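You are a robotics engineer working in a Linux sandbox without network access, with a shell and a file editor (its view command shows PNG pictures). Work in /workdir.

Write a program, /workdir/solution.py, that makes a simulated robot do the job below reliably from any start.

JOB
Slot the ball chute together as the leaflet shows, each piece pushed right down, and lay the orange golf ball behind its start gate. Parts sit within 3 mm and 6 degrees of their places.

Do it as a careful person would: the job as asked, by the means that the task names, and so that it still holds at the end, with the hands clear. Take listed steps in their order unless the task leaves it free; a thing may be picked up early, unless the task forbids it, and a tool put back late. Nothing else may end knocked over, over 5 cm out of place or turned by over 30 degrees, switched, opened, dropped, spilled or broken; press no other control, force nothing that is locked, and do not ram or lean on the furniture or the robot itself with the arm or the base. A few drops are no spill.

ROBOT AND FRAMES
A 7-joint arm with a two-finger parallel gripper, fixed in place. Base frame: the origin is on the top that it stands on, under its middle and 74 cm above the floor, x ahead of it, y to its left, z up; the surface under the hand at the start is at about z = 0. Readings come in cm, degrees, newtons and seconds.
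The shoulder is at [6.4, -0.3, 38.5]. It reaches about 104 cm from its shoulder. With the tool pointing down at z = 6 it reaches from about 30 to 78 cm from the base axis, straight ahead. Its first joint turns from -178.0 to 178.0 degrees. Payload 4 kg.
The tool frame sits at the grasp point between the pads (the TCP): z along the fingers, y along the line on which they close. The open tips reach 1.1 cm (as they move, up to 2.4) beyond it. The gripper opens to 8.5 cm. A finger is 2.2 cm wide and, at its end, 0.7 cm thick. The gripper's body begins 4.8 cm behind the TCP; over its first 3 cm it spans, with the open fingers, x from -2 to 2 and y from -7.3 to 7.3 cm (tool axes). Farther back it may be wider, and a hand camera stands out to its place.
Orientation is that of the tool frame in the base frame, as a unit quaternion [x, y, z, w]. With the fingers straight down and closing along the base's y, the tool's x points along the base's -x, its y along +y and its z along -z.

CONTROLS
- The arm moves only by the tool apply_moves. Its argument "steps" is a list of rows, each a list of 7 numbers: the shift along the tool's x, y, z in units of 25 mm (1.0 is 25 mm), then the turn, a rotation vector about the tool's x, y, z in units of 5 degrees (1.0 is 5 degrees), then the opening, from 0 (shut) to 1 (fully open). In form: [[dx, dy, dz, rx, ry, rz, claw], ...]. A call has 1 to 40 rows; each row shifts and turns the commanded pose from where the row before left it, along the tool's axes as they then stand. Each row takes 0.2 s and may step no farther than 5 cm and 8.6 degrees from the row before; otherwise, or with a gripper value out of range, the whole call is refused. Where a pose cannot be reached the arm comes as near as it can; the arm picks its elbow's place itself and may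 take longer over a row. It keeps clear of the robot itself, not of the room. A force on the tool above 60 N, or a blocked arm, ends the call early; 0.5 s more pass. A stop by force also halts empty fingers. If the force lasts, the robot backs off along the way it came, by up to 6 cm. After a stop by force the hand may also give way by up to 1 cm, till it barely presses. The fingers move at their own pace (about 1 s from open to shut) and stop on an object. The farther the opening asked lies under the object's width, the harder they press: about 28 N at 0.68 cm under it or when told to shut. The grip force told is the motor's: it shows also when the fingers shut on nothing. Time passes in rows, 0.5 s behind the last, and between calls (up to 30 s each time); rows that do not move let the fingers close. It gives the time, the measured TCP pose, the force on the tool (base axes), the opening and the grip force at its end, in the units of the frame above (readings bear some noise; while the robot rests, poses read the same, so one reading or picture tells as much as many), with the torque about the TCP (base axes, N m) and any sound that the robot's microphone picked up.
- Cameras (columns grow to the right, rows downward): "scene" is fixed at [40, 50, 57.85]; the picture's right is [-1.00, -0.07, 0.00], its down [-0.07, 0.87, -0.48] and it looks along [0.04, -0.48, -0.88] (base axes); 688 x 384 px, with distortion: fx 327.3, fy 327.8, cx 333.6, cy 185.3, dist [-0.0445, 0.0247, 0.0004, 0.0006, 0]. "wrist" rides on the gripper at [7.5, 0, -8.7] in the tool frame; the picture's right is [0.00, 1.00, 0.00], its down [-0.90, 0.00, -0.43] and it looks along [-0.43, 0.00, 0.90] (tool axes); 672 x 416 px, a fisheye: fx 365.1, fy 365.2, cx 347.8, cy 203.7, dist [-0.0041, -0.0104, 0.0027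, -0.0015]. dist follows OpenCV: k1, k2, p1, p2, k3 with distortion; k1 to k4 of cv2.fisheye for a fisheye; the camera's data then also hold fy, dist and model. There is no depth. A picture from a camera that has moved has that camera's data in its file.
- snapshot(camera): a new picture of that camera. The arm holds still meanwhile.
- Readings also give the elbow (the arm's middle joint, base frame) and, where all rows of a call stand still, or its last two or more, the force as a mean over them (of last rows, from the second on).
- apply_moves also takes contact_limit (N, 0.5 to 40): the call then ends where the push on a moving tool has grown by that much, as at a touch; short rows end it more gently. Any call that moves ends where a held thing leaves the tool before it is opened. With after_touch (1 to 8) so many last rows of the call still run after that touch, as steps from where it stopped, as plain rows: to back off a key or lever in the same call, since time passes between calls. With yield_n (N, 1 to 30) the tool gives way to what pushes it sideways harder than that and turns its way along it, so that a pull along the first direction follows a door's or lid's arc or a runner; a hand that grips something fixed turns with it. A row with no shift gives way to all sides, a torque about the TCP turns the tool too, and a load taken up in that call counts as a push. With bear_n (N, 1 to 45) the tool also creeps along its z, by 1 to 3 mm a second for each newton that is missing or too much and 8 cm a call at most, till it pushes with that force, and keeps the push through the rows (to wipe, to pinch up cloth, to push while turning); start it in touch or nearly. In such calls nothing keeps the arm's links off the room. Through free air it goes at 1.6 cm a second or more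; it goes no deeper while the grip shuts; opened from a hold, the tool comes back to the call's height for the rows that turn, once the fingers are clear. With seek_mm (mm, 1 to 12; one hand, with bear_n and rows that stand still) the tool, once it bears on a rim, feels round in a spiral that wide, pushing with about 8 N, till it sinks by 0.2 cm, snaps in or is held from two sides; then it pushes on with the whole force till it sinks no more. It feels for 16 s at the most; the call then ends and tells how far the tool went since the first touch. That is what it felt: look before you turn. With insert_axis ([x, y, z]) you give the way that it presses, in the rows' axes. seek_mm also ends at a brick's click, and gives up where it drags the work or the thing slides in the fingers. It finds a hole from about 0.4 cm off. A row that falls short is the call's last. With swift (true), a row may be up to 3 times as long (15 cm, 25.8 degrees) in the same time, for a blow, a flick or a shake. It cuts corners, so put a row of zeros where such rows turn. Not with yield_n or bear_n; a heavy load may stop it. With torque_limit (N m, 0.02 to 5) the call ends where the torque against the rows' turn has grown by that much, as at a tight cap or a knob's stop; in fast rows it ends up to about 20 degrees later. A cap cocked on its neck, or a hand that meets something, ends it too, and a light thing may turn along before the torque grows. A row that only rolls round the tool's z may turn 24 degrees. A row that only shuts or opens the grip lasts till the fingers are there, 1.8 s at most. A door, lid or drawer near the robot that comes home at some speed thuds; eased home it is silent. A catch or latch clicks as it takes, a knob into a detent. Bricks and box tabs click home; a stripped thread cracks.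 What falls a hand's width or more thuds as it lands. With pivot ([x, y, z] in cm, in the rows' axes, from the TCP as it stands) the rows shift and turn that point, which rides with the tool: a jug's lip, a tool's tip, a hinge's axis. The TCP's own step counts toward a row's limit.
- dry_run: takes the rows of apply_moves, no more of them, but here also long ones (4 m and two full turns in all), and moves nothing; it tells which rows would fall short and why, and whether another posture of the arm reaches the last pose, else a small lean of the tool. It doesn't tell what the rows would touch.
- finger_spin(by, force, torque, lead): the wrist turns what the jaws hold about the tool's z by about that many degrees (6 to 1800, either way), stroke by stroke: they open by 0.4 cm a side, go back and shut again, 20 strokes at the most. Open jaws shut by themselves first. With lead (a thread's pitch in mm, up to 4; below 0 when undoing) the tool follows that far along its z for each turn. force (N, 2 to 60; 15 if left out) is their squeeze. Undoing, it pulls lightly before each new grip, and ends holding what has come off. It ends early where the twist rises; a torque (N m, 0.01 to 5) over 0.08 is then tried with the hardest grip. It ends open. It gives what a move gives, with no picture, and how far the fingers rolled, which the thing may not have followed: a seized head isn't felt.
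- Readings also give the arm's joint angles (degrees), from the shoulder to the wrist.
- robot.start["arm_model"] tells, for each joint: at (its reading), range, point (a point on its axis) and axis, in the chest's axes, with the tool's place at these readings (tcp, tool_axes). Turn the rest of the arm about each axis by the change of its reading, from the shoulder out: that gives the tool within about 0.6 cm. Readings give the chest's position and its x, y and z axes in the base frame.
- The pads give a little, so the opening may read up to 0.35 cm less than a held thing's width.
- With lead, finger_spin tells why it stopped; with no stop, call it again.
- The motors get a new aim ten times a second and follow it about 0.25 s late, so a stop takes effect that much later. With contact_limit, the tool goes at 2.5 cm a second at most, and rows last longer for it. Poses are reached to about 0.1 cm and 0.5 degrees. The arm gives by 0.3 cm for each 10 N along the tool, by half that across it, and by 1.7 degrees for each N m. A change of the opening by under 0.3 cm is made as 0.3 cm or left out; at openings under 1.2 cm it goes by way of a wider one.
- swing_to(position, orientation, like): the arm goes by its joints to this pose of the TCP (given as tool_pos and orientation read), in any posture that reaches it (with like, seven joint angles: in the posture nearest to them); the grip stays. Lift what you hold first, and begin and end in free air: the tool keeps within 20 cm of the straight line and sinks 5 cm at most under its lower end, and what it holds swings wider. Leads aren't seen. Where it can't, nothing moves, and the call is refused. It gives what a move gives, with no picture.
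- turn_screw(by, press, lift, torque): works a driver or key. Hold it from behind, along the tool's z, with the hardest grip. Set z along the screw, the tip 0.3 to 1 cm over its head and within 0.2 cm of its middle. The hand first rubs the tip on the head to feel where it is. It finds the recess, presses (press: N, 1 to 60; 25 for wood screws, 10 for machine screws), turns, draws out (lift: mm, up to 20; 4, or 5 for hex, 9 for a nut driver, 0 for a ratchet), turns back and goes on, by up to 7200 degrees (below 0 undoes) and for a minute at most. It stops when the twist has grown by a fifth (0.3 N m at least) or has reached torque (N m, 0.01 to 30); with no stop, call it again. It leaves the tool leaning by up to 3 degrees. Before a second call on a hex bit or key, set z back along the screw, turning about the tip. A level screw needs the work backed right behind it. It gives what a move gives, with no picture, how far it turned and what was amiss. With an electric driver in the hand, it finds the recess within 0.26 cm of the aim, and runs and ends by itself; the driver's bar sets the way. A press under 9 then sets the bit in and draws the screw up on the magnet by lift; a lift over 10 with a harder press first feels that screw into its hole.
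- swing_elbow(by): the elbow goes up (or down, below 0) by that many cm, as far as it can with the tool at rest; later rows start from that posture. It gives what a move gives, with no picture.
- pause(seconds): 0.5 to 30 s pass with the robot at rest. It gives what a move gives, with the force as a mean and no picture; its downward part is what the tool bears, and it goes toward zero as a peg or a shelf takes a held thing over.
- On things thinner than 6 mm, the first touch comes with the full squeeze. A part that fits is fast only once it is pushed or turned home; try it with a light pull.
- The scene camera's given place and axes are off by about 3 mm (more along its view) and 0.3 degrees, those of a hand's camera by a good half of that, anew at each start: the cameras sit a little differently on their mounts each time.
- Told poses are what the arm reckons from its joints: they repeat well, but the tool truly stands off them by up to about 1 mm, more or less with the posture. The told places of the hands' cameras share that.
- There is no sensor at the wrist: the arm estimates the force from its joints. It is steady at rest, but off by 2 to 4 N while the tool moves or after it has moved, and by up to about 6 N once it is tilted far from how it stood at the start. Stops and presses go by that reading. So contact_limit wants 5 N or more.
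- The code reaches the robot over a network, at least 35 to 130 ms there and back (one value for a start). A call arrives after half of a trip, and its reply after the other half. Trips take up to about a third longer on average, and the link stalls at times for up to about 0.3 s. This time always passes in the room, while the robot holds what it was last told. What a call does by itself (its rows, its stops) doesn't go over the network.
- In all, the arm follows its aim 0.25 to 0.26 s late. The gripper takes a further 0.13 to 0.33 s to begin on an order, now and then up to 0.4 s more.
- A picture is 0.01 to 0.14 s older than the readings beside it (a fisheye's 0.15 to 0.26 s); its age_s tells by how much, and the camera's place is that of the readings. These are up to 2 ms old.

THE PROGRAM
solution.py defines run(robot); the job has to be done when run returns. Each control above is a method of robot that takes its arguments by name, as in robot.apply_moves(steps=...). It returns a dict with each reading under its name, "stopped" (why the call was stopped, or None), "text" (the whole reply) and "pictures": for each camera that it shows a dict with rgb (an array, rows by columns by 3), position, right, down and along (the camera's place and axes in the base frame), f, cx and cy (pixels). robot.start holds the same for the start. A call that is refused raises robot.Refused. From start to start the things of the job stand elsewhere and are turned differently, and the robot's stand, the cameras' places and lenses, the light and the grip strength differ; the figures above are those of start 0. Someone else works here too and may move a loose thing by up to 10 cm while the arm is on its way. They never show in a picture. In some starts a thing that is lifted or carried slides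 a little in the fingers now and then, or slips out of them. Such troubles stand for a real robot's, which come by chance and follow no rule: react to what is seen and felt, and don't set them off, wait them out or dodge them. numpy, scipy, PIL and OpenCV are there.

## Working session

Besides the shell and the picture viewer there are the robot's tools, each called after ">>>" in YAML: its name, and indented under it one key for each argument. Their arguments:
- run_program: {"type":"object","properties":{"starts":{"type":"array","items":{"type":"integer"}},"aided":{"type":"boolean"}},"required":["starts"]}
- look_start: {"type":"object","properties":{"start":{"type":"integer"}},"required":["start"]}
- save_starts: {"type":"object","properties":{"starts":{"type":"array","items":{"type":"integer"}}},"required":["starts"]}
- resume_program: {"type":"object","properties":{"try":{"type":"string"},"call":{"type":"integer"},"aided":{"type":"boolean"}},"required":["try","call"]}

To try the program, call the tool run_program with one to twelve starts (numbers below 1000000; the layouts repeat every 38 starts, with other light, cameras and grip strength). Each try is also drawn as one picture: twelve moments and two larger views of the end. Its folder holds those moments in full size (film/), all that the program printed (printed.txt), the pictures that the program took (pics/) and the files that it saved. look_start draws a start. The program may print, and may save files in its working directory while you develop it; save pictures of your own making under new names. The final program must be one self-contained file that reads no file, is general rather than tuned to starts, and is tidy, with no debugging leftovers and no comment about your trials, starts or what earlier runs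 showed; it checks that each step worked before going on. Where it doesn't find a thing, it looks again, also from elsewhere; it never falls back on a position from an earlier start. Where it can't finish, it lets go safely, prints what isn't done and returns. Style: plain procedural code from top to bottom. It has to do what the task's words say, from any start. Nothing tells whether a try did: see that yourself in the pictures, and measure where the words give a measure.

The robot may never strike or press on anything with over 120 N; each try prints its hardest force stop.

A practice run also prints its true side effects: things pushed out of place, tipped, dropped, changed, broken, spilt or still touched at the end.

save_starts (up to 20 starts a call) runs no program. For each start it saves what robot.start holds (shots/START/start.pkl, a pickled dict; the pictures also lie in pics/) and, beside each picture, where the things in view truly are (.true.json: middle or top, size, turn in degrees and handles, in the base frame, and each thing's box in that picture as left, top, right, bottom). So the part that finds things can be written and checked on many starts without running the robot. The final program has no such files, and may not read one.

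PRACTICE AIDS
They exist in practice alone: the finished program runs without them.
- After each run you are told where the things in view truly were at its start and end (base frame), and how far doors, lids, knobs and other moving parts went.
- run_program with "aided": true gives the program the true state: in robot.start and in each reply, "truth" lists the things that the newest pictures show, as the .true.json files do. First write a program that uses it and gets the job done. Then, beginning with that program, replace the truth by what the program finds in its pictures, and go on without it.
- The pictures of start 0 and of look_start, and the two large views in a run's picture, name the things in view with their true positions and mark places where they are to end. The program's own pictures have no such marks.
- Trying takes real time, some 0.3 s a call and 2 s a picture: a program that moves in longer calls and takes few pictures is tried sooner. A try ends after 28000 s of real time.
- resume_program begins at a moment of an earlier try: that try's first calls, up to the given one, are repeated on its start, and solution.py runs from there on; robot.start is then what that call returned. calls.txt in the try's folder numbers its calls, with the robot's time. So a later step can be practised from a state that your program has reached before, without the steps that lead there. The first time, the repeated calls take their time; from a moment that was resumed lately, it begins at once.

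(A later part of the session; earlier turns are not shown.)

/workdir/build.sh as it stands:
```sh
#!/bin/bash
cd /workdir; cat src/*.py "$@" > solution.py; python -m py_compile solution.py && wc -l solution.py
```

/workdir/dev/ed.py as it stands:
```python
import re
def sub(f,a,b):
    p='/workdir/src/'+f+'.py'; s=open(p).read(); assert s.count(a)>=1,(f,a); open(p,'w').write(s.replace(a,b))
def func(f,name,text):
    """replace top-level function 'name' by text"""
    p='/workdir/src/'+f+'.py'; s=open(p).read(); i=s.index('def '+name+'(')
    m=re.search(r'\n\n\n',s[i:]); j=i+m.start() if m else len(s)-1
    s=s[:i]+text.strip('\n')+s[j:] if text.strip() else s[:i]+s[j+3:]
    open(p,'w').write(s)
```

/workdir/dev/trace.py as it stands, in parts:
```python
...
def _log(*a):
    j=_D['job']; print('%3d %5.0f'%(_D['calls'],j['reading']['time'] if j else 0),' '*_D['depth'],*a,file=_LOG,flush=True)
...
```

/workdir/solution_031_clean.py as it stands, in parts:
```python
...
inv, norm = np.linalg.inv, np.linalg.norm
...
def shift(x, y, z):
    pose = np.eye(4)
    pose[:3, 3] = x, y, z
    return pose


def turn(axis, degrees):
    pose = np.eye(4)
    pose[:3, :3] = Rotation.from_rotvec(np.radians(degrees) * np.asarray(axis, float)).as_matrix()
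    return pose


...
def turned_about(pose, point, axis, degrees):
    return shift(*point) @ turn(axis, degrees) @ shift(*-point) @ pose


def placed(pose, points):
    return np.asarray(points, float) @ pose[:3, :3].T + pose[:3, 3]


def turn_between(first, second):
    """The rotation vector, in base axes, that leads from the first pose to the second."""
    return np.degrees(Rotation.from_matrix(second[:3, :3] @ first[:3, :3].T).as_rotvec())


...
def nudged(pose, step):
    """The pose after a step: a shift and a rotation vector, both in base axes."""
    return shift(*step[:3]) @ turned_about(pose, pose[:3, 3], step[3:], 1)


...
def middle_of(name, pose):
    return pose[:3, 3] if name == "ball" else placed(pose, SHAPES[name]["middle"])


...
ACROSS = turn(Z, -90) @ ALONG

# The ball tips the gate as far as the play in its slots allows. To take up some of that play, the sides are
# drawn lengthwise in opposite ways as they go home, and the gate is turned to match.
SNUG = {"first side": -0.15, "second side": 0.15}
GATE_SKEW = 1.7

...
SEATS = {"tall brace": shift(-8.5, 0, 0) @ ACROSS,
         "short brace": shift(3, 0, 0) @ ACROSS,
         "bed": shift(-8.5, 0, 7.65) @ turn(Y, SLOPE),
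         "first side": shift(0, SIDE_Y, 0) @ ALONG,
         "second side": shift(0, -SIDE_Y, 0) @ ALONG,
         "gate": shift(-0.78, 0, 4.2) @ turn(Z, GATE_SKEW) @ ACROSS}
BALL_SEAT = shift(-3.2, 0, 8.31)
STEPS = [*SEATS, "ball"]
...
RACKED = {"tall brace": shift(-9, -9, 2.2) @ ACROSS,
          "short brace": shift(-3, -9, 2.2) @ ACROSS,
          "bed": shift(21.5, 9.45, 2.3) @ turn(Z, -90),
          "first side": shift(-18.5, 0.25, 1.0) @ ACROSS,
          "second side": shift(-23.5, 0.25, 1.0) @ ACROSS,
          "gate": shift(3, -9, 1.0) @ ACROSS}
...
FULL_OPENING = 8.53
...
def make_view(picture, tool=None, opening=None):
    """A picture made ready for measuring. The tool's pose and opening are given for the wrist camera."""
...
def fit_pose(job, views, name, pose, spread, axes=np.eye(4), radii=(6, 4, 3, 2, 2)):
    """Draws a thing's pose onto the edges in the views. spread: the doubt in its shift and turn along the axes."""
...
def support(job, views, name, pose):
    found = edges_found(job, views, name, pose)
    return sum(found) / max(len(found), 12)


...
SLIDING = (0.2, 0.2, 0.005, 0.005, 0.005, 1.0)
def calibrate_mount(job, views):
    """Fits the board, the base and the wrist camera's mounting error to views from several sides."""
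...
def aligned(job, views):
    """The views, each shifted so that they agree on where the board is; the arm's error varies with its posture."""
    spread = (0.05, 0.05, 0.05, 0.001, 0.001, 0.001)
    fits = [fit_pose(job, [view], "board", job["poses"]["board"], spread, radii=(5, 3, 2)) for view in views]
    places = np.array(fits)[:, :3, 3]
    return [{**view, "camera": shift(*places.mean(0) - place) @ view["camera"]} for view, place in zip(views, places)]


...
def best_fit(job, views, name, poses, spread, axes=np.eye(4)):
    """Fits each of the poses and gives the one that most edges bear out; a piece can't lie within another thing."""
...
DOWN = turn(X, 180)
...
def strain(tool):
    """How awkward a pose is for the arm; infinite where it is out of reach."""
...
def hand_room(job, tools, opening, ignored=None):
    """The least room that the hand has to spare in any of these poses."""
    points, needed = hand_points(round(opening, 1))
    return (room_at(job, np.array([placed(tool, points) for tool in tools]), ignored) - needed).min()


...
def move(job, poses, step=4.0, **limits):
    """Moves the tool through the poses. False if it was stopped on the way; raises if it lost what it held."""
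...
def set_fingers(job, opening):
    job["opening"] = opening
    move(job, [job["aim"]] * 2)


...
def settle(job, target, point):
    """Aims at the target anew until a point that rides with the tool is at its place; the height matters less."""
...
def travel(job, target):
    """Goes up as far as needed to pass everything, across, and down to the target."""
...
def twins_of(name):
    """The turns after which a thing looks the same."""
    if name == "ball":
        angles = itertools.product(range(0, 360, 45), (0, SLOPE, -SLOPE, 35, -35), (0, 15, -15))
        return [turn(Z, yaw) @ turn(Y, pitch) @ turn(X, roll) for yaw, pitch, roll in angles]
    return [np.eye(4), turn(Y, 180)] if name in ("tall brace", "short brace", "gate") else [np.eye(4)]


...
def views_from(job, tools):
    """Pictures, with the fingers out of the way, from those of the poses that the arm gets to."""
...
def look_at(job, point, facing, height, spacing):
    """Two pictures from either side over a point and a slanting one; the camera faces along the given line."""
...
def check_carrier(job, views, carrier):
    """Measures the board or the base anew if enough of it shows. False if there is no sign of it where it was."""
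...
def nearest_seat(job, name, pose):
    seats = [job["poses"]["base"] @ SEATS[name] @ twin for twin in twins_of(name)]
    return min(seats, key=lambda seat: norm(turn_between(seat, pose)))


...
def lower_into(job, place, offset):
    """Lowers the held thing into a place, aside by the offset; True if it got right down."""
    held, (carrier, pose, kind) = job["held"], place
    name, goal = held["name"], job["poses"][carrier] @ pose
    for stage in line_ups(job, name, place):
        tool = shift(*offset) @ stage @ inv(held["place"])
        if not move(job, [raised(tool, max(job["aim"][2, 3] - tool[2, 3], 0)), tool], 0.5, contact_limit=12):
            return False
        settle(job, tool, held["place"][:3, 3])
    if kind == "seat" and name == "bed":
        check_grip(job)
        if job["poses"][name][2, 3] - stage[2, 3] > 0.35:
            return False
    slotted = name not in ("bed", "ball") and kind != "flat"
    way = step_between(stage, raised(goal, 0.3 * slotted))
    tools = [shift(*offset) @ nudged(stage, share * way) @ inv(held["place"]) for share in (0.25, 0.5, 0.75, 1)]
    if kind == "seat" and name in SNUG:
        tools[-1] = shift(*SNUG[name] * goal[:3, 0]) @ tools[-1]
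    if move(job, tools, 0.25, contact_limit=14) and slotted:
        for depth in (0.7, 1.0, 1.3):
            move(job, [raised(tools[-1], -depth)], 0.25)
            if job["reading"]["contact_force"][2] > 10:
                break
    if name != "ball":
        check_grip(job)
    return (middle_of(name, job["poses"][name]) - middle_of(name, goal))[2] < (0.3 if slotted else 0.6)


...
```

```bash
cd /workdir && ls runs/031_start141 runs/031_start141/film && cat > t19.py <<'EOF'
import numpy as np
# end truths as reported: base(x,y,turn), tall, short, bed, sideA, sideB, gate, ball
D={
141:((15.5,50.9,90),[(15.5,42.4,7.0),(15.5,53.9,3.4),(15.6,51.4,6.8),(18.3,51.2,7.7),(12.7,51.2,7.7),(15.5,50.3,9.5),(15.5,47.9,10.6)]),
142:((50.4,28.4,45),[(44.4,22.4,7.0),(52.5,30.6,3.4),(50.6,28.8,6.8),(52.6,26.7,7.7),(48.5,30.6,7.7),(49.8,28.0,9.5),(48.1,26.4,10.6)]),
143:((25.5,41.0,90),[(25.5,32.5,7.0),(25.5,44.0,3.4),(25.4,41.4,6.8),(28.3,41.3,7.7),(22.6,41.2,7.7),(25.5,40.3,9.6),(25.5,38.0,10.6)]),
144:((50.5,21.5,45),[(44.5,15.4,7.0),(52.6,23.6,3.4),(50.8,21.8,6.8),(52.7,19.7,7.7),(48.7,23.7,7.7),(50.0,21.0,9.6),(48.4,19.3,10.6)]),
145:((20.5,46.0,90),[(20.6,37.5,7.0),(20.5,49.0,3.3),(20.5,46.4,6.8),(23.3,46.3,7.7),(17.7,46.2,7.7),(20.5,45.3,9.5),(20.5,43.0,10.6)]),
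146:((25.5,50.9,90),[(25.4,42.4,7.0),(25.4,53.9,3.4),(25.4,51.4,6.8),(28.3,51.2,7.7),(22.6,51.2,7.7),(25.4,50.3,9.6),(25.4,47.9,10.6)]),
147:((20.5,46.0,90),[(20.5,37.5,7.0),(20.5,49.0,3.4),(20.5,46.5,6.8),(23.3,46.3,7.7),(17.7,46.3,7.7),(20.5,45.4,9.5),(20.5,43.0,10.6)]),
148:((50.6,21.6,45),[(44.6,15.5,7.0),(52.7,23.7,3.3),(51.0,21.9,6.8),(52.8,19.8,7.7),(48.8,23.8,7.7),(50.1,21.1,9.5),(48.5,19.4,10.6)]),
149:((57.7,28.6,45),[(51.6,22.6,7.0),(59.7,30.8,3.3),(57.9,29.1,6.8),(59.8,26.9,7.7),(55.8,30.8,7.7),(57.1,28.2,9.6),(55.4,26.6,10.6)]),
150:((57.7,28.7,45),[(51.7,22.6,7.0),(59.8,30.8,3.4),(58.0,29.0,6.8),(59.9,26.9,7.7),(55.8,30.9,7.7),(57.2,28.2,9.5),(55.6,26.5,10.6)]),
151:((20.5,56.0,90),[(20.5,47.4,7.0),(20.5,58.9,3.4),(20.4,56.4,6.8),(23.3,56.3,7.7),(17.6,56.2,7.7),(20.4,55.3,9.5),(20.5,52.9,10.6)]),
152:((50.5,21.5,45),[(44.5,15.4,7.0),(52.6,23.6,3.4),(50.7,21.9,6.8),(52.7,19.7,7.7),(48.6,23.7,7.7),(50.0,21.0,9.5),(48.3,19.4,10.6)])}
G=np.array([(-8.5,0,7.0),(3,0,3.35),(0.4,0,6.8),(0.25,-2.85,7.7),(0.25,2.85,7.7),(-0.78,0,9.5),(-3.1,0,10.6)])
for s,((x,y,t),P) in D.items():
    c,n=np.cos(np.radians(t)),np.sin(np.radians(t)); R=np.array([[c,-n,0],[n,c,0],[0,0,1]])
    print(s,(10*np.linalg.norm((np.array(P)-(x,y,0))@R-G,axis=1)).round(1))
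EOF
python t19.py; for d in runs/031_*; do echo -n "$d: "; cat $d/printed.txt | tr '\n' '|'; echo; done; grep -il "thud\|left the tool" runs/031_*/calls.txt
```

```text
runs/031_start141:
calls.txt
film
film.png
pics
printed.txt
solution.py

runs/031_start141/film:
00_0s.png
01_27s.png
02_52s.png
03_77s.png
04_99s.png
05_126s.png
06_171s.png
07_215s.png
08_273s.png
09_340s.png
10_419s.png
11_514s.png
141 [0.  0.5 1.4 0.7 0.7 1.8 1. ]
142 [0.1 1.  1.4 1.4 0.6 1.6 2.2]
143 [0.  0.5 1.  0.7 0.7 1.3 1. ]
144 [0.9 0.6 0.2 0.4 0.4 1.2 0.9]
145 [1.  0.5 0.  0.7 0.7 0.8 1. ]
146 [1.  1.1 1.4 0.7 0.7 2.3 1.4]
147 [0.  0.5 1.  0.7 0.7 1.8 1. ]
148 [0.9 0.6 1.2 0.4 0.4 0.7 0.9]
149 [0.9 1.5 2.3 1.7 0.6 1.9 2.2]
150 [0.9 0.6 0.2 0.4 0.6 0.7 0.9]
151 [1.  1.1 1.  0.7 0.7 1.3 0. ]
152 [0.9 0.6 1.4 0.4 0.6 0.7 0.9]
runs/031_start141: The chute is slotted together and the ball lies behind its gate.|
runs/031_start142: The chute is slotted together and the ball lies behind its gate.|
runs/031_start143: The chute is slotted together and the ball lies behind its gate.|
runs/031_start144: The chute is slotted together and the ball lies behind its gate.|
runs/031_start145: The chute is slotted together and the ball lies behind its gate.|
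runs/031_start146: The chute is slotted together and the ball lies behind its gate.|
runs/031_start147: The chute is slotted together and the ball lies behind its gate.|
runs/031_start148: The chute is slotted together and the ball lies behind its gate.|
runs/031_start149: The chute is slotted together and the ball lies behind its gate.|
runs/031_start150: The chute is slotted together and the ball lies behind its gate.|
runs/031_start151: The chute is slotted together and the ball lies behind its gate.|
runs/031_start152: The chute is slotted together and the ball lies behind its gate.|
```

View /workdir/runs/031_start146/film.png

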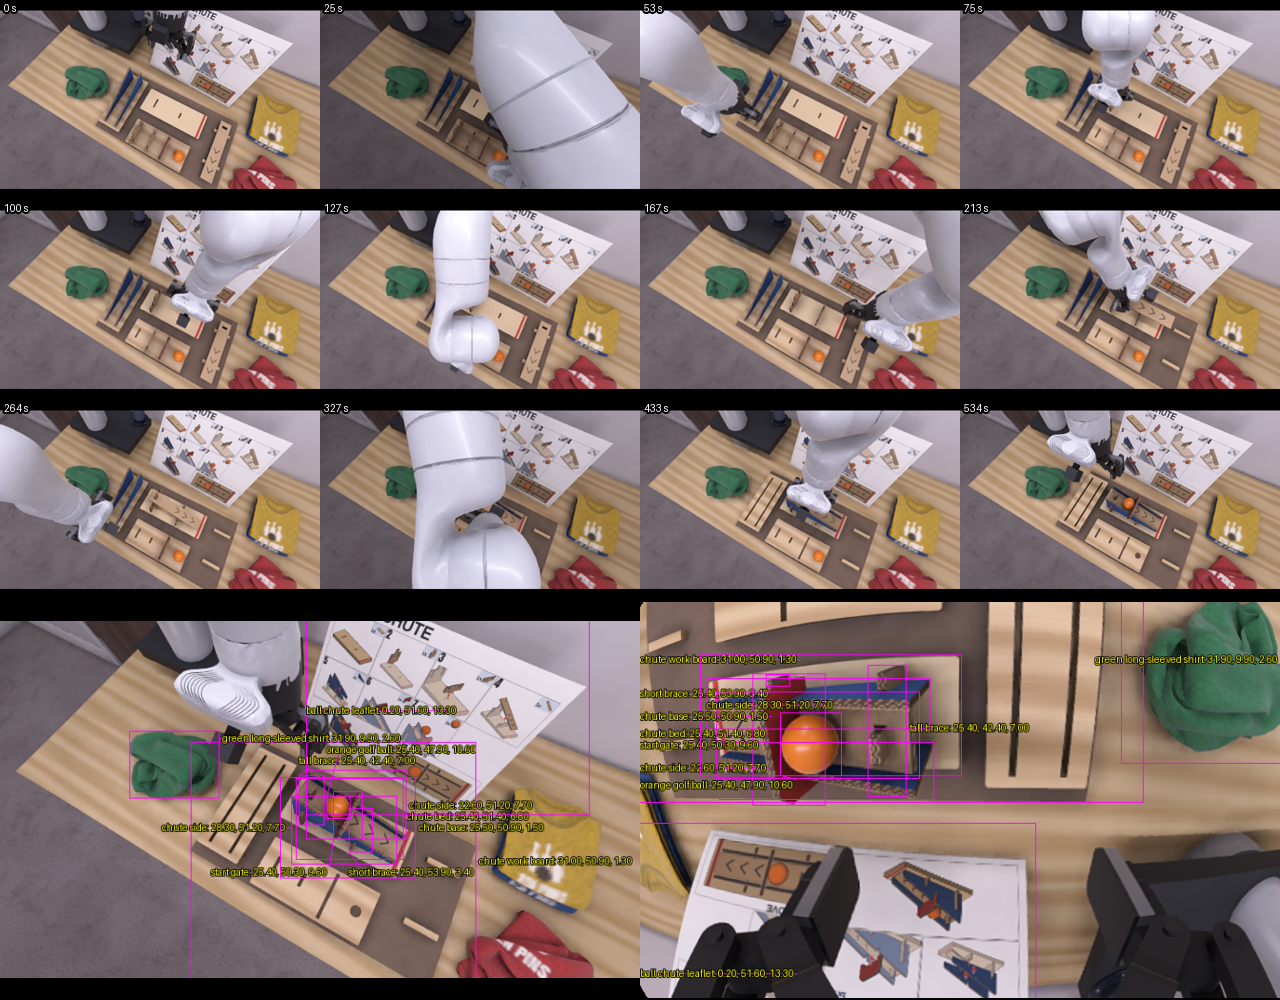

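```bash
cd /workdir && ls runs/031_start141/pics | head -8; ls runs/031_start141/pics | tail -8; cat runs/031_start141/pics/$(ls runs/031_start141/pics | grep json | tail -1); echo; head -12 runs/031_start141/calls.txt | cut -c1-260; cat dev/viz.py | head -40
```

```text
000_scene.json
000_scene.png
000_wrist.json
000_wrist.png
007_wrist.json
007_wrist.png
012_wrist.json
012_wrist.png
457_wrist.json
457_wrist.png
470_wrist.json
470_wrist.png
474_wrist.json
474_wrist.png
478_wrist.json
478_wrist.png
{"position": [22.1, 36.23, 24.68], "right": [0.0043, -1.0, -0.0054], "down": [-0.9023, -0.0061, 0.4312], "along": [-0.4313, 0.003, -0.9023], "f": 365.1, "cx": 347.8, "cy": 203.7, "fy": 365.2, "dist": [-0.0041, -0.0104, 0.0027, -0.0015], "model": "fisheye", "age_s": 0.207}
1 1.2 s apply_moves
2 7.1 s dry_run
3 12.8 s apply_moves
4 13.9 s pause
5 14.0 s snapshot
6 15.6 s dry_run
7 17.8 s apply_moves
8 18.9 s pause
9 18.9 s snapshot
10 19.1 s dry_run
11 21.8 s apply_moves
12 22.9 s pause
import numpy as np, cv2, sys, glob, pickle, time
sys.path.insert(0,'/workdir/dev')
import geo
from geo import stack, save
np.set_printoptions(suppress=True,floatmode='fixed',precision=2,linewidth=200)
exec(''.join(open(f).read() for f in sorted(glob.glob('/workdir/src/*.py'))))
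def overlay(job,view,poses=None,sc=2,mask=True):
    im=cv2.resize(np.clip(view['image']*1.2,0,255).astype(np.uint8),None,fx=sc,fy=sc,interpolation=cv2.INTER_CUBIC)
    for name,pose in (poses or job['poses']).items():
        if name not in SHAPES: continue
        e=placed(pose,visible_edges(job,view,name,pose))
        n,m,c=measure_edges(job,view,e,4)
        for (a,b),mm,cc in zip((pixels_of(job,view,e)+.5)*sc-.5,m,c):
            cv2.line(im,tuple((a*16).astype(int)),tuple(((a*.3+b*.7)*16).astype(int)),(0,255,0) if abs(mm)<1.2 and cc>5 else (255,0,255),1,cv2.LINE_AA,4)
    if mask:
        cs,_=cv2.findContours(view['free'],cv2.RETR_LIST,cv2.CHAIN_APPROX_SIMPLE); cv2.drawContours(im,[(c*sc).astype(np.int32) for c in cs],-1,(0,200,255),1)
    return im
def six(T,ref=np.eye(4)):
    E=inv(ref)@T; return np.r_[E[:3,3],turn_between(np.eye(4),E)]
import json
def true_board(n):
    tr=[t for c in('scene','wrist') for t in json.load(open(f'/workdir/shots/{n%38}/pics/000_{c}.true.json'))['things'] if t['name']=='chute bed'][0]
    return shift(*tr['centre'][:2],0)@turn(Z,tr['yaw']+90)@shift(-21.5,0,0)
def recs(run,kind=None,name=None):
    return [r for r in pickle.load(open(f'/workdir/runs/{run}/rec.pkl','rb')) if (kind is None or r[0]==kind) and (name is None or r[2]==name)]
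def crop(job,view,name,pose,size=600,draw=True):
    px=pixels_of(job,view,placed(pose,points_of(name))); lo=np.maximum(px.min(0)-12,0).astype(int); hi=np.minimum(px.max(0)+12,view['free'].shape[::-1]).astype(int)
    sc=size/max(hi-lo)
    im=overlay(job,view,{name:pose} if draw else {'none':0},sc,False)
    return im[int(lo[1]*sc):int(hi[1]*sc),int(lo[0]*sc):int(hi[0]*sc)]
```

```bash
cd /workdir && cat > t20.py <<'EOF'
from dev.viz import *
from PIL import Image
import io, contextlib as cl
with cl.redirect_stdout(io.StringIO()):
    from t19 import D
CAM=np.eye(4); CAM[:3,:3]=Rotation.from_matrix(np.array([[0,1,0],[-.9,0,-.43],[-.43,0,.9]]).T).as_matrix(); CAM[:3,3]=7.5,0,-8.7
def load(f):
    p=json.load(open(f)); p['rgb']=np.array(Image.open(f[:-5]+'.png').convert('RGB'))
    c=make_view(p)['camera']
    return make_view(p,c@inv(CAM),8.53)
for s,((x,y,t),P) in D.items():
    fs=sorted(glob.glob(f'runs/031_start{s}/pics/*_wrist.json'))
    B=shift(x,y,2.4)@turn(Z,t)
    j={'mount':np.eye(4),'poses':{'board':B@shift(0,-5.5,-2.4),'base':B},'done':[],'failed':[]}
    j['poses'].update({n:j['poses']['board']@p for n,p in RACKED.items()})
    calibrate_mount(j,[load(f) for f in fs[1:6]])
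    B=j['poses']['base']; j['poses'].update({n:B@p for n,p in SEATS.items()}); j['poses']['ball']=B@BALL_SEAT; j['done']=list(STEPS)
    views=aligned(j,[load(f) for f in fs[-3:]]); check_carrier(j,views,'base'); B=j['poses']['base']
    g0=j['poses'].pop('gate'); seat=B@shift(-.78,0,4.2)@ACROSS; piv=placed(B,(-.78,0,5.64))
    g=best_fit(j,views,'gate',[turned_about(g0,piv,B[:3,1],a) for a in (3,4.5,6,7.5)],(.3,.3,.3,4,4,4)); j['poses']['gate']=g
    r=turn_between(seat,g)@B[:3,:3]
    others=[norm(turn_between(B@SEATS[n],fit_pose(j,views,n,B@SEATS[n],(.3,.3,.3,3,3,3)))) for n in list(SEATS)[:5]]
    print(s,'gate turn',r,'total',round(norm(r),2),'sup',round(support(j,views,'gate',g),2),'others',np.array(others))
EOF
python t20.py
```

```text
141 gate turn [-0.04  5.23  0.29] total 5.24 sup 0.85 others [0.60 0.42 0.73 0.61 0.42]
142 gate turn [-0.29  5.13  0.56] total 5.17 sup 0.84 others [1.01 0.75 0.64 0.43 0.71]
143 gate turn [0.16 5.45 0.64] total 5.49 sup 0.91 others [1.06 1.05 0.60 0.35 0.34]
144 gate turn [0.28 5.51 0.77] total 5.57 sup 0.9 others [0.80 0.78 0.46 0.27 0.32]
145 gate turn [0.04 4.87 0.59] total 4.91 sup 0.9 others [0.95 0.70 0.73 0.35 0.54]
146 gate turn [0.26 5.59 0.92] total 5.67 sup 0.82 others [0.82 0.61 0.54 0.09 0.18]
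147 gate turn [0.30 5.57 0.87] total 5.64 sup 0.9 others [0.67 1.19 0.44 0.08 0.37]
148 gate turn [0.23 5.35 0.61] total 5.39 sup 0.89 others [0.67 0.66 0.56 0.31 0.47]
149 gate turn [0.27 5.30 0.60] total 5.34 sup 0.96 others [0.85 0.54 0.30 0.30 0.27]
150 gate turn [0.14 4.91 0.77] total 4.97 sup 0.87 others [0.59 0.83 0.72 0.58 0.63]
151 gate turn [0.04 5.45 0.57] total 5.48 sup 0.85 others [0.87 0.83 0.78 0.25 0.39]
152 gate turn [0.04 5.42 0.88] total 5.49 sup 0.96 others [1.01 0.89 0.72 0.56 0.46]
```

```bash
cd /workdir && cat dev/tilt_exp.py dev/mkexp.py t17.py t18.py; cat dev/trace.py; ls runs | tail -30
```

```text
import pickle,base64
np.set_printoptions(suppress=True,floatmode='fixed',precision=2,linewidth=220)
def side_views(job):
    B=job['poses']['base']
    if 'tools' not in job:
        job['tools']=[]
        for dx in (-2.5,0,2.5):
            c=[B@shift(-.78+dx,-4.6,7.5)@turn(X,r)@turn(Z,yaw)@DOWN@shift(0,0,-d) for r in (25,35,45,55) for yaw in range(0,360,30) for d in (6,8,10)]
            c=[t for t in c if strain(t)<3.5 and hand_room(job,[t],FULL_OPENING)>.9]
            def q(t):
                v=placed(inv(B)@t,(7.5,0,-8.7))-(-.78,-4.6,7.5); return -abs(v[1])/norm(v)**2
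            job['tools'].append(min(c,key=q))
    return views_from(job,job['tools'])
def tilt(job,label):
    views=side_views(job); B=job['poses']['base']; g0=job['poses'].pop('gate'); seat=nearest_seat(job,'gate',g0)
    piv=placed(B,(-.78,0,5.64))
    g=best_fit(job,views,'gate',[turned_about(seat,piv,B[:3,1],a) for a in (0,3,5.5)],(.3,.3,.3,4,4,4))
    each=[(turn_between(seat,fit_pose(job,[v],'gate',g,(.2,.02,.05,.01,4,.01),B,(2,2,2)))@B[:3,:3])[1] for v in views]
    T={t['name']:t for t in job['robot'].snapshot(camera='wrist').get('truth',[])}
    print(label,turn_between(seat,g)@B[:3,:3],(middle_of('gate',g)-middle_of('gate',seat))@B[:3,:3],np.array(each),round(support(job,views,'gate',g),2),T.get('start gate',{}).get('tilt'))
    job['poses']['gate']=g
def press_gate(job):
    g=job['poses']['gate']; B=job['poses']['base']
    top=placed(g,(0,5.8,0))
    tool=min((shift(*top+Z*tip_reach(0))@turn(Z,heading(B[:3,0])+y)@DOWN for y in (0,180)),key=strain)
    job['opening']=0; travel(job,raised(tool,4)); move(job,[raised(tool,.3)],.5); settle(job,raised(tool,.3),2*Z)
    for depth in (.1,.25,.4,.55):
        move(job,[raised(tool,-depth)],.2)
        if job['reading']['contact_force'][2]>7: break
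    print('pressed',depth,job['reading']['contact_force'])
    move(job,[raised(tool,.5)],.2); move(job,[raised(tool,5)],1)
def run(robot):
    job={"robot": robot, "reading": robot.pause(seconds=.5), "opening": FULL_OPENING,"held":None,**pickle.loads(base64.b64decode(_STATE))}
    job['aim']=tool_pose(job)
    grip,place=plan_move(job,'ball')
    tilt(job,'before')
    place=(place[0],shift(*_OFFSET)@place[1],place[2])
    pick_up(job,'ball',grip); put_down(job,place); job['poses']['ball']=job['poses']['base']@shift(.2,0,-.08)@BALL_SEAT
    tilt(job,'laid')
    press_gate(job); tilt(job,'pressed')
    robot.pause(seconds=30); tilt(job,'later')
import pickle,sys,re,base64,numpy as np,subprocess
run=sys.argv[1]; r=[x for x in pickle.load(open(f'runs/{run}/rec.pkl','rb')) if x[0]=='plan' and x[2]=='ball'][-1]
s=r[3]; s['bias']=np.array([float(v) for v in re.search(r'bias \[(.*?)\]',open(f'runs/{run}/trace.txt').read()).group(1).split()])
open('dev/state.py','w').write('_STATE=%r\n_OFFSET=%s\n'%(base64.b64encode(pickle.dumps(s)),sys.argv[2]))
subprocess.run(['./build.sh','dev/tilt_exp.py','dev/state.py']); print('call',r[1])
from dev.viz import *
import base64
exec(open('dev/state.py').read()); job=pickle.loads(base64.b64decode(_STATE)); B=job['poses']['base']
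def load(f):
    p=json.load(open(f[:-4]+'.json')); p['rgb']=cv2.imread(f)[...,::-1]; return make_view(p,np.eye(4),FULL_OPENING)
def rect(v,y,x0=-3,x1=1.5,z0=3.5,z1=10.5,res=.015):
    x,z=np.meshgrid(np.arange(x0,x1,res),np.arange(z1,z0,-res))
    return sample(v['image'],pixels_of(job,v,placed(B,np.stack([x,y+0*x,z],-1))))
if __name__=='__main__':
    F=sorted(glob.glob('runs/%s/pics/*_wrist.png'%sys.argv[1])); V=[load(F[int(i)]) for i in sys.argv[2:]]
    cv2.imwrite('/tmp/m.png',np.clip(np.hstack([rect(v,-4.6,res=.02) for v in V])*1.5,0,255)[...,::-1])
from t17 import *
from scipy.optimize import minimize_scalar
def lean(v):
    u,s=np.meshgrid(np.arange(-.05,.6,.015),np.arange(-1.3,2.7,.02))
    def sharp(a):
        a=np.radians(a); x=-.8+u*np.cos(a)+s*np.sin(a); z=5.64+s*np.cos(a)-u*np.sin(a)
        im=sample(v['image'],pixels_of(job,v,placed(B,np.stack([x,-4.7+0*x,z],-1))))
        c=(im[...,0]-im[...,2])/(im.sum(-1)+40); g=np.gradient(cv2.GaussianBlur(c,(0,0),1.5),axis=1); g=np.minimum(g,0); g/=norm(g,axis=1,keepdims=True)
        return -(g.mean(0)**2).sum()
    A=np.arange(-2,8,.1); S=np.array([sharp(a) for a in A]); k=S.argmin(); m=abs(A-A[k])<.65; p=np.polyfit(A[m],S[m],2); return -p[1]/2/p[0]
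for run in sys.argv[1:]:
    V=[load(f) for f in sorted(glob.glob('runs/%s/pics/*_wrist.png'%run))]
    E=[placed(inv(B),v['camera'][:3,3]) for v in V]
    L=[lean(v) for v,e in zip(V,E) if e[1]<-12 and abs(e[0])<5.5 and e[2]<20]
    print(run); print(np.reshape(L[-(len(L)//4)*4:],(-1,4)))


# ================= development tracing (not part of the final program)
import pickle, time, copy, traceback
np.set_printoptions(suppress=True,floatmode='fixed',precision=2,linewidth=220)
_LOG=open('trace.txt','w'); _D={'depth':0,'rec':[],'job':None,'calls':0,'truth':None}
def _six(T,ref=np.eye(4)):
    E=inv(ref)@T; return np.r_[E[:3,3],turn_between(np.eye(4),E)]
def _log(*a):
    j=_D['job']; print('%3d %5.0f'%(_D['calls'],j['reading']['time'] if j else 0),' '*_D['depth'],*a,file=_LOG,flush=True)
_TN={'bed':'chute bed','first side':'chute side','second side':'chute side','gate':'start gate','ball':'orange golf ball','base':'chute base','board':'chute work board'}
def _true(name,pose):
    if not _D['truth']: return ''
    m=middle_of(name,pose)-(0.9*Z if name=='base' else 0)
    c=[t for t in _D['truth'] if t['name']==_TN.get(name,name)]
    if not c: return ''
    t=min(c,key=lambda t:norm(t['centre']-m))
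    return 'ERR %s true tilt %s yaw %s'%((m-t['centre'])@_D['job']['poses']['board'][:3,:3],t['tilt'],t['yaw'])
class _Proxy:
    def __init__(s,r): s.r=r; s.start=r.start; s.Refused=r.Refused
    def __getattr__(s,k):
        def f(**kw):
            r=getattr(s.r,k)(**kw); _D['calls']+=1
            if 'joint angles' in r: _D.setdefault('J',[]).append(r['joint angles'])
            if k=='swing_to': _log('SWING',_D['J'][-2],_D['J'][-1])
            if r.get('truth'): _D['truth']=r['truth']
            if r.get('stopped'): _log('STOP',r['stopped'],r.get('contact_force'),r.get('joint angles'))
            if 'would fall short' in r: _log('DRY',r['would fall short'][:200])
            if 'heard' in r: _log('HEARD',r['heard'])
            if 'contact_force' in r and norm(r['contact_force'])>22: _log('FORCE',r['contact_force'])
            return r
        return f
def _slim(v): return (v['lens'],v['tool'],v.get('opening'))
def _state(job): return {'mount':job['mount'].copy(),'poses':copy.deepcopy(job['poses']),'failed':list(job.get('failed',[])),'done':list(job.get('done',[]))}
def _wrap(name,before=None,after=None):
    f=globals()[name]
    def g(*a,**k):
        if isinstance(a[0],dict) and 'robot' in a[0]: _D['job']=a[0]
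        c=before(*a,**k) if before else None
        _D['depth']+=1
        try: r=f(*a,**k)
        finally: _D['depth']-=1
        if after: after(r,c,*a,**k)
        return r
    globals()[name]=g
_wrap('make_view',None,lambda r,c,p,t=None,o=None:r.update(opening=o))
_wrap('survey',None,lambda r,c,j:_log('survey mount',_six(j['mount']),'bias',j['bias'],'base',_six(j['poses']['base'],j['poses']['board']),j['poses']['base'][2,3].round(2),_true('base',j['poses']['base'])))
def _sup(r,c,j,v,n,p): _D['sup']=round(r,2); _D['pose']=p
_wrap('support',None,_sup)
_wrap('views_from',None,lambda r,c,j,t:_D.update(views=r))
def _insp(r,c,j,n,p):
    q=_D['pose']; _D['rec'].append(('inspect',_D['calls'],n,c,[_slim(v) for v in _D['views']],p,q,_D['truth']))
    s=j['poses']['base']@(BALL_SEAT if n=='ball' else SEATS[n]); m=(middle_of(n,q)-middle_of(n,s))@j['poses']['base'][:3,:3]
    _log('inspect',n,r,_D['sup'],'moved',_six(q,p),'SEAT %s %s'%(m,min((turn_between(s@t,q)@j['poses']['base'][:3,:3] for t in twins_of(n)),key=norm)) if norm(m)<4 else '',_true(n,q))
_wrap('inspect',lambda j,*a:_state(j),_insp)
def _fp(r,c,j,v,n,ce):
    _D['rec'].append(('find',_D['calls'],n,_state(j),[_slim(x) for x in v],ce,r,_D['truth']))
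    _log('find_piece',n,round(support(j,v,n,r),2),_six(r,j['poses']['board']),_true(n,r),'%.0fs'%(time.time()-c))
_wrap('find_piece',lambda *a:time.time(),_fp)
def _m(r,c,j,v,h):
    d=_six(r[0]@inv(h['place']),shift(0,0,1.4)); d[:3]=placed(r[0]@inv(h['place']),1.4*Z)-1.4*Z
    _D['rec'].append(('match',_D['calls'],h['name'],_state(j),[_slim(v),_slim(h['first view'])],{k:x for k,x in h.items() if k!='first view'},r,_D['truth']))
    _log('SLID' if norm(d[:3])>.2 or norm(d[3:])>2 else 'grip',h['name'],round(float(r[1]),2),d,v['opening'],_true(h['name'],v['tool']@r[0]))
_wrap('match_flutes',None,_m); _wrap('match_outline',None,_m)
_wrap('check_carrier',lambda j,v,c:j['poses'][c],lambda r,c,j,v,n:_log('carrier',n,r,_D['sup'],_six(j['poses'][n],c),_true(n,j['poses'][n])) if len(v)==1 or not r else None)
def _pl0(j,n):
    _D['rec'].append(('plan',_D['calls'],n,_state(j))); return time.time()
_wrap('plan_move',_pl0,lambda r,c,j,n:_log('PLAN',n,'pinch' if r[0]['pinch'] else 'span',_six(r[0]['tool']),r[1][2],_six(r[1][1]),'wrist',np.array(wrist_of(j['poses'][n]@r[0]['tool'])),np.array(wrist_of(j['poses'][r[1][0]]@r[1][1]@r[0]['tool'])),'%.0fs'%(time.time()-c)))
_wrap('set_fingers',None,lambda r,c,j,o:_log('fingers',round(o,2),j['reading']['opening'],j['reading']['gripper_force'],j['reading']['contact_force'],j['reading']['joint angles']) if j['reading']['gripper_force']>1 else None)
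_wrap('lower_into',None,lambda r,c,j,p,o:_log('lower' if r else 'BLOCKED',j['held']['name'],o,'miss',(middle_of(j['held']['name'],j['poses'][j['held']['name']])-middle_of(j['held']['name'],j['poses'][p[0]]@p[1]))@j['poses'][p[0]][:3,:3],j['reading']['contact_force']))
_wrap('let_go',lambda j:_log('LETGO',traceback.format_exc().strip().splitlines()[-1]) if 'NoneType' not in traceback.format_exc() else None)
_run=run
def run(robot):
    t=time.time()
    try: _run(_Proxy(robot))
    finally:
        _log('real time',round(time.time()-t),np.min(_D['J'],0)[[2,4,5,6]].round().astype(int),np.max(_D['J'],0)[[2,4,5,6]].round().astype(int)); pickle.dump(_D['rec'],open('rec.pkl','wb'))
def _s0(j,t,p=(0,0,0)):
    _D['settle']=(t,p,[placed(t,p)-placed(tool_pose(j),p)])
def _s1(r,c,j,t,p=(0,0,0)):
    m=np.array(_D.pop('settle')[2])@j['poses']['board'][:3,:3]; _log('settle',len(m)-1,' '.join('%d,%d,%d'%tuple(np.round(100*x)) for x in m),'rot',turn_between(t,tool_pose(j))@j['poses']['board'][:3,:3])
_wrap('settle',_s0,_s1)
_wrap('move',None,lambda r,c,j,*a,**k:_D['settle'][2].append(placed(*_D['settle'][:2])-placed(tool_pose(j),_D['settle'][1])) if 'settle' in _D else None)
def _mb(r,c,j,v,h):
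    d=r[0][:3,3]-h['place'][:3,3]; _log('SLID' if norm(d)>.2 else 'grip','ball',round(float(r[1]),2),d,v['opening'])
_wrap('match_ball',None,_mb)
028_start123
028_start124
028_start125
028_start126
028_start127
028_start128
028_start129
028_start130
028_start131
028_start133
028_start134
029_start109
030_start135
030_start136
030_start137
030_start138
030_start139
030_start140
031_start141
031_start142
031_start143
031_start144
031_start145
031_start146
031_start147
031_start148
031_start149
031_start150
031_start151
031_start152
```

```bash
cd /workdir && python - <<'EOF'
s=open('t20.py').read()
s=s.replace("others=[norm(turn_between(B@SEATS[n],fit_pose(j,views,n,B@SEATS[n],(.3,.3,.3,3,3,3)))) for n in list(SEATS)[:5]]","others=[turn_between(B@SEATS[n],fit_pose(j,views,n,B@SEATS[n],(.3,.3,.3,3,3,3)))[2] for n in list(SEATS)[:5]]")
open('t20.py','w').write(s)
EOF
python t20.py; grep -h "SEAT" runs/030_start13[5-7]/trace.txt | cut -c1-200; grep -h "settle" runs/030_start135/trace.txt | cut -c1-160
```

```text
141 gate turn [-0.04  5.23  0.29] total 5.24 sup 0.85 others [0.32 0.40 0.15 0.33 0.42]
142 gate turn [-0.29  5.13  0.56] total 5.17 sup 0.84 others [ 0.14 -0.12  0.41  0.41  0.61]
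143 gate turn [0.16 5.45 0.64] total 5.49 sup 0.91 others [0.63 0.17 0.41 0.35 0.34]
144 gate turn [0.28 5.51 0.77] total 5.57 sup 0.9 others [ 0.20 -0.36  0.21  0.26  0.30]
145 gate turn [0.04 4.87 0.59] total 4.91 sup 0.9 others [0.76 0.48 0.52 0.30 0.49]
146 gate turn [0.26 5.59 0.92] total 5.67 sup 0.82 others [0.42 0.37 0.26 0.03 0.15]
147 gate turn [0.30 5.57 0.87] total 5.64 sup 0.9 others [-0.10  0.48  0.01  0.07  0.37]
148 gate turn [0.23 5.35 0.61] total 5.39 sup 0.89 others [ 0.12 -0.45 -0.02  0.30  0.41]
149 gate turn [0.27 5.30 0.60] total 5.34 sup 0.96 others [-0.14  0.20  0.20  0.19  0.25]
150 gate turn [0.14 4.91 0.77] total 4.97 sup 0.87 others [0.11 0.11 0.52 0.56 0.60]
151 gate turn [0.04 5.45 0.57] total 5.48 sup 0.85 others [0.47 0.55 0.58 0.21 0.35]
152 gate turn [0.04 5.42 0.88] total 5.49 sup 0.96 others [0.73 0.05 0.40 0.49 0.32]
 81   100  inspect tall brace True 0.83 moved [ 0.00 -0.04  0.05  0.54 -0.35 -0.02] SEAT [-0.06 -0.00 -0.05] [-0.02 -0.36 -0.70] ERR [-0.08 -0.10 -0.02] true tilt 0 yaw 180.0
136   160  inspect short brace True 0.91 moved [-0.01  0.04 -0.01  0.62 -0.26  0.24] SEAT [-0.01 -0.00 -0.07] [-0.27 -0.25  0.04] ERR [-0.02 -0.09 -0.13] true tilt 0 yaw -180.0
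195   234  inspect bed True 0.9 moved [-0.05  0.09 -0.19  1.31 -0.62 -0.25] SEAT [-0.03  0.02 -0.07] [ 1.08 -0.45 -0.43] ERR [-0.06 -0.06 -0.08] true tilt 20 yaw 90.0
264   311  inspect first side True 0.92 moved [-0.08 -0.06 -0.01 -0.63  0.28  0.04] SEAT [-0.11 -0.09 -0.03] [-0.79 -0.11  0.16] ERR [-0.07 -0.11 -0.06] true tilt 0 yaw 90.0
319   380  inspect second side True 0.98 moved [-0.05 -0.01 -0.03  0.14  0.01  0.09] SEAT [ 0.05 -0.01 -0.02] [ 0.12 -0.11 -0.19] ERR [-0.09 -0.16 -0.05] true tilt 0 yaw 90.0
384   445  inspect gate True 0.93 moved [-0.10  0.04  0.07  0.11 -0.55  0.37] SEAT [-0.04  0.01 -0.06] [-0.15 -0.28 -0.72] ERR [-0.11 -0.09 -0.09] true tilt 0 yaw -178.0
435   502  inspect ball True 0.98 moved [  0.62   0.02  -0.63   0.19 -20.16  -0.12] SEAT [ 0.12 -0.03 -0.11] [-0.00  0.00 -0.05] ERR [-0.05 -0.01 -0.03] true tilt 32 yaw 140.0
 80   102  inspect tall brace True 0.79 moved [-0.09 -0.04  0.18  0.20 -0.17  0.05] SEAT [-0.08  0.04 -0.06] [-0.25 -0.22 -0.28] ERR [-0.07 -0.10 -0.05] true tilt 0 yaw -180.0
142   172  inspect short brace True 0.88 moved [ 0.02 -0.02  0.18  0.05 -0.09  0.07] SEAT [-0.06  0.01 -0.13] [-0.12 -0.09 -0.44] ERR [-0.05 -0.02 -0.21] true tilt 0 yaw 180.0
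192   241  inspect bed True 0.91 moved [ 0.01  0.00 -0.15  0.54 -0.38 -0.18] SEAT [-0.02 -0.05 -0.04] [ 0.49 -0.20 -0.50] ERR [-0.01 -0.07 -0.07] true tilt 20 yaw 90.0
249   312  inspect first side True 0.9 moved [-0.01 -0.10 -0.02 -0.28  0.05  0.33] SEAT [-0.11 -0.01 -0.06] [-0.37 -0.16 -0.01] ERR [ 0.01 -0.04 -0.11] true tilt 0 yaw 90.0
311   388  inspect second side True 0.92 moved [-0.14 -0.07 -0.16  0.06  0.16  0.25] SEAT [-0.00  0.03 -0.06] [-0.03 -0.09  0.01] ERR [ 0.03 -0.04 -0.12] true tilt 0 yaw 90.0
365   447  inspect gate True 0.93 moved [-0.10  0.04  0.14  0.14 -0.31  0.19] SEAT [-0.07  0.02 -0.12] [-0.16 -0.26 -0.27] ERR [-0.07 -0.05 -0.17] true tilt 0 yaw -178.0
415   507  inspect ball True 0.99 moved [  0.51   0.08  -0.77  -0.14 -19.95   0.09] SEAT [ 0.09  0.11 -0.14] [-0.00 -0.00 -0.18] ERR [-0.02 -0.04 -0.08] true tilt 29 yaw 138.0
 70    94  inspect tall brace True 0.81 moved [ 0.01 -0.04  0.15  0.22 -0.04  0.22] SEAT [-0.04  0.02 -0.09] [-0.41 -0.27  0.10] ERR [-0.05 -0.02 -0.14] true tilt 0 yaw -179.0
124   155  inspect short brace True 0.87 moved [ 0.02  0.09  0.05 -0.28  0.15  0.33] SEAT [-0.01  0.00 -0.09] [-0.34 -0.14  0.21] ERR [ 0.01 -0.03 -0.23] true tilt 0 yaw -180.0
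181   232  inspect bed True 0.9 moved [ 0.07  0.09 -0.10  0.73 -0.34 -0.13] SEAT [ 0.02 -0.03 -0.03] [ 0.45 -0.20 -0.27] ERR [ 0.00  0.04 -0.11] true tilt 20 yaw 90.0
239   304  inspect first side True 0.91 moved [-0.10 -0.08  0.11 -0.65  0.04  0.37] SEAT [-0.09 -0.05 -0.06] [-0.53 -0.11  0.21] ERR [-0.04 -0.00 -0.17] true tilt 0 yaw 90.0
290   373  inspect second side True 0.95 moved [-0.08 -0.06 -0.02 -0.02  0.70  0.26] SEAT [ 0.06  0.04 -0.04] [-0.00 -0.08  0.52] ERR [-0.08  0.05 -0.15] true tilt 0 yaw 91.0
348   436  inspect gate True 0.91 moved [-0.12  0.01  0.11  0.22 -0.17  0.32] SEAT [-0.05  0.19 -0.08] [-0.26 -0.28 -0.52] ERR [-0.11  0.02 -0.18] true tilt 0 yaw -178.0
392   491  inspect ball True 0.97 moved [  0.56   0.13  -0.77  -0.12 -19.84  -0.06] SEAT [ 0.13  0.10 -0.14] [-0.00 -0.00 -0.12] ERR [-0.06  0.06 -0.14] true tilt 31 yaw 140.0
 42    60  settle 7 3,-2,5 3,-5,1 2,-5,1 3,-5,2 -8,-2,6 -11,-1,1 -10,-1,2 0,5,-8 rot [-0.04  0.03 -0.11]
 60    78   settle 7 9,-3,-8 8,-3,-11 -3,-7,1 5,7,1 1,8,-4 1,-9,-2 1,-7,-3 1,10,-4 rot [-0.18  0.34 -0.36]
 96   119  settle 0 1,0,1 rot [-0.16  0.07 -0.11]
114   137   settle 7 -1,-2,8 -5,-2,0 -5,-2,1 -6,5,-9 -6,5,5 -6,5,2 8,3,3 6,1,0 rot [-0.07  0.46 -0.11]
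153   185  settle 2 0,3,8 -3,-1,2 -2,0,3 rot [0.00 0.08 0.04]
171   206   settle 7 -4,2,2 -5,3,0 -5,3,2 -4,5,-4 -5,3,-4 -4,-2,-2 -5,-3,0 -5,-2,1 rot [ 0.14 -0.12 -0.26]
174   209   settle 2 1,-6,7 0,-7,4 1,-2,3 rot [-0.10  0.01  0.13]
217   259  settle 7 -2,-2,-3 -4,-3,-8 -4,-3,-8 -4,-3,-7 5,3,-5 6,2,-7 -2,-5,-6 -1,-4,-4 rot [ 0.21  0.15 -0.07]
235   279   settle 7 -1,1,-10 -5,1,-10 -4,0,-10 -4,2,-9 -4,2,-9 5,1,1 7,2,2 0,4,-3 rot [ 0.14 -0.18 -0.38]
243   287   settle 7 2,-3,9 3,2,0 3,2,1 9,1,4 11,2,5 -7,-7,2 -8,-8,1 1,1,-8 rot [-0.09 -0.10 -0.20]
279   331  settle 0 -1,-1,0 rot [-0.00  0.09 -0.06]
293   348   settle 3 -2,1,3 -3,1,-2 -3,1,-1 -3,1,-1 rot [ 0.01 -0.05 -0.03]
298   354   settle 4 -4,-1,5 -2,0,5 -3,0,5 -3,0,5 -3,0,5 rot [ 0.01 -0.05 -0.03]
341   401  settle 7 8,0,9 4,-2,2 4,-2,2 -6,0,1 -9,-1,-3 -8,-1,-2 4,7,-1 5,-4,-2 rot [0.32 0.33 0.00]
355   416   settle 3 3,0,0 3,-1,-3 3,-1,-3 3,-1,-2 rot [ 0.13  0.01 -0.01]
362   422   settle 6 -4,3,6 -4,2,0 0,-8,-1 0,-7,-1 0,-7,0 -4,3,0 -4,2,0 rot [ 0.13  0.01 -0.01]
404   466  settle 5 -5,6,0 -4,7,-4 -4,7,-3 3,-5,-1 2,-3,-3 2,-3,-2 rot [-0.04  0.11 -0.06]
418   482   settle 3 3,9,8 2,8,7 -3,-1,1 -2,1,-1 rot [-0.17  0.00  0.09]
```

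```bash
cd /workdir && python - <<'EOF'
import sys; sys.path.insert(0,'dev')
from ed import *
sub('a_geometry','''# The ball tips the gate as far as the play in its slots allows. To take up some of that play, the sides are
# drawn lengthwise in opposite ways as they go home, and the gate is turned to match.
SNUG = {"first side": -0.15, "second side": 0.15}
GATE_SKEW = 1.7''','''# The ball tips the gate as far as the play in its slots allows. To take up some of that play, the sides are
# drawn lengthwise in opposite ways and skewed as they go home, and the gate is skewed against them.
SNUG = {"first side": -0.15, "second side": 0.15}
SIDE_SKEW, GATE_SKEW = -1.3, 1.7''')
sub('f_job','tools[-1] = shift(*SNUG[name] * goal[:3, 0]) @ tools[-1]','tools[-1] = nudged(tools[-1], np.append(SNUG[name] * goal[:3, 0], SIDE_SKEW * Z))')
EOF
cat > dev/lean.py <<'EOF'

def _side_views(job):
    B=job['poses']['base']
    if 'tools' not in job:
        job['tools']=[]
        for dx in (-2.5,0,2.5):
            c=[B@shift(-.78+dx,-4.6,7.5)@turn(X,r)@turn(Z,yaw)@DOWN@shift(0,0,-d) for r in (0,15,25,35,45,55) for yaw in range(0,360,30) for d in (6,8,10)]
            c=[t for t in c if strain(t)<3.5 and hand_room(job,[t],FULL_OPENING)>.9]
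            def q(t):
                v=placed(inv(B)@t,(7.5,0,-8.7))-(-.78,-4.6,7.5); return -abs(v[1])/norm(v)**2
            job['tools'].append(min(c,key=q))
    return views_from(job,job['tools'])
def _lean(job,label):
    B=job['poses']['base']
    views=aligned(job,_side_views(job)+look_at(job,placed(B,0*X),B[:3,1],19,9))
    B=fit_pose(job,views,'base',B,SLIDING); g0=job['poses'].pop('gate'); seat=nearest_seat(job,'gate',g0)
    piv=placed(B,(-.78,0,5.64))
    g=best_fit(job,views,'gate',[turned_about(seat,piv,B[:3,1],a) for a in (0,3,5.5)],(.3,.3,.3,4,4,4)); job['poses']['gate']=g
    T={t['name']:t for t in _D['truth'] or []}
    out=[]
    for n in ('tall brace','short brace','first side','second side'):
        p=fit_pose(job,views,n,B@SEATS[n],(.3,.3,.3,3,3,3)); out.append('%s'%np.r_[((middle_of(n,p)-middle_of(n,B@SEATS[n]))@B[:3,:3])[:2],turn_between(B@SEATS[n],p)[2]])
    r=min((turn_between(B@ACROSS@t,g)@B[:3,:3] for t in twins_of('gate')),key=norm)
    _log('LEAN',label,r,'true',T.get('start gate',{}).get('tilt'),*out)
def _square(job):
    B=job['poses']['base']; g=job['poses']['gate']; seat=nearest_seat(job,'gate',g)
    seat=shift(*(placed(g,(0,1.7,0))-placed(seat,(0,1.7,0))))@seat
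    c=[seat@shift(x,3.9,0)@turn(Z,a)@turn(X,90)@turn(Z,f)@shift(0,0,-1.4) for x in (3.7,-3.7) for a in range(-40,41,10) for f in (0,180)]
    c=[t for t in c if hand_room(job,[t,t@shift(0,0,-2.5),t@shift(0,0,-5)],1.7)>0.1]
    tool=min(c,key=strain); job['opening']=1.7
    travel(job,tool@shift(0,0,-5)); move(job,[tool],.5,contact_limit=10); settle(job,tool,2*Z)
    set_fingers(job,.3); set_fingers(job,1.7); move(job,[tool@shift(0,0,-5)],1)
_assemble=assemble
def assemble(job):
    _assemble(job); _lean(job,'laid')
    if _SQUARE:
        _square(job); _lean(job,'squared'); job['robot'].pause(seconds=30); _lean(job,'later')
_plan=plan_move
def plan_move(job,name):
    if name=='ball': _lean(job,'before')
    return _plan(job,name)
_SQUARE=True
EOF
./build.sh dev/trace.py dev/lean.py
```

```text
1539 solution.py
```

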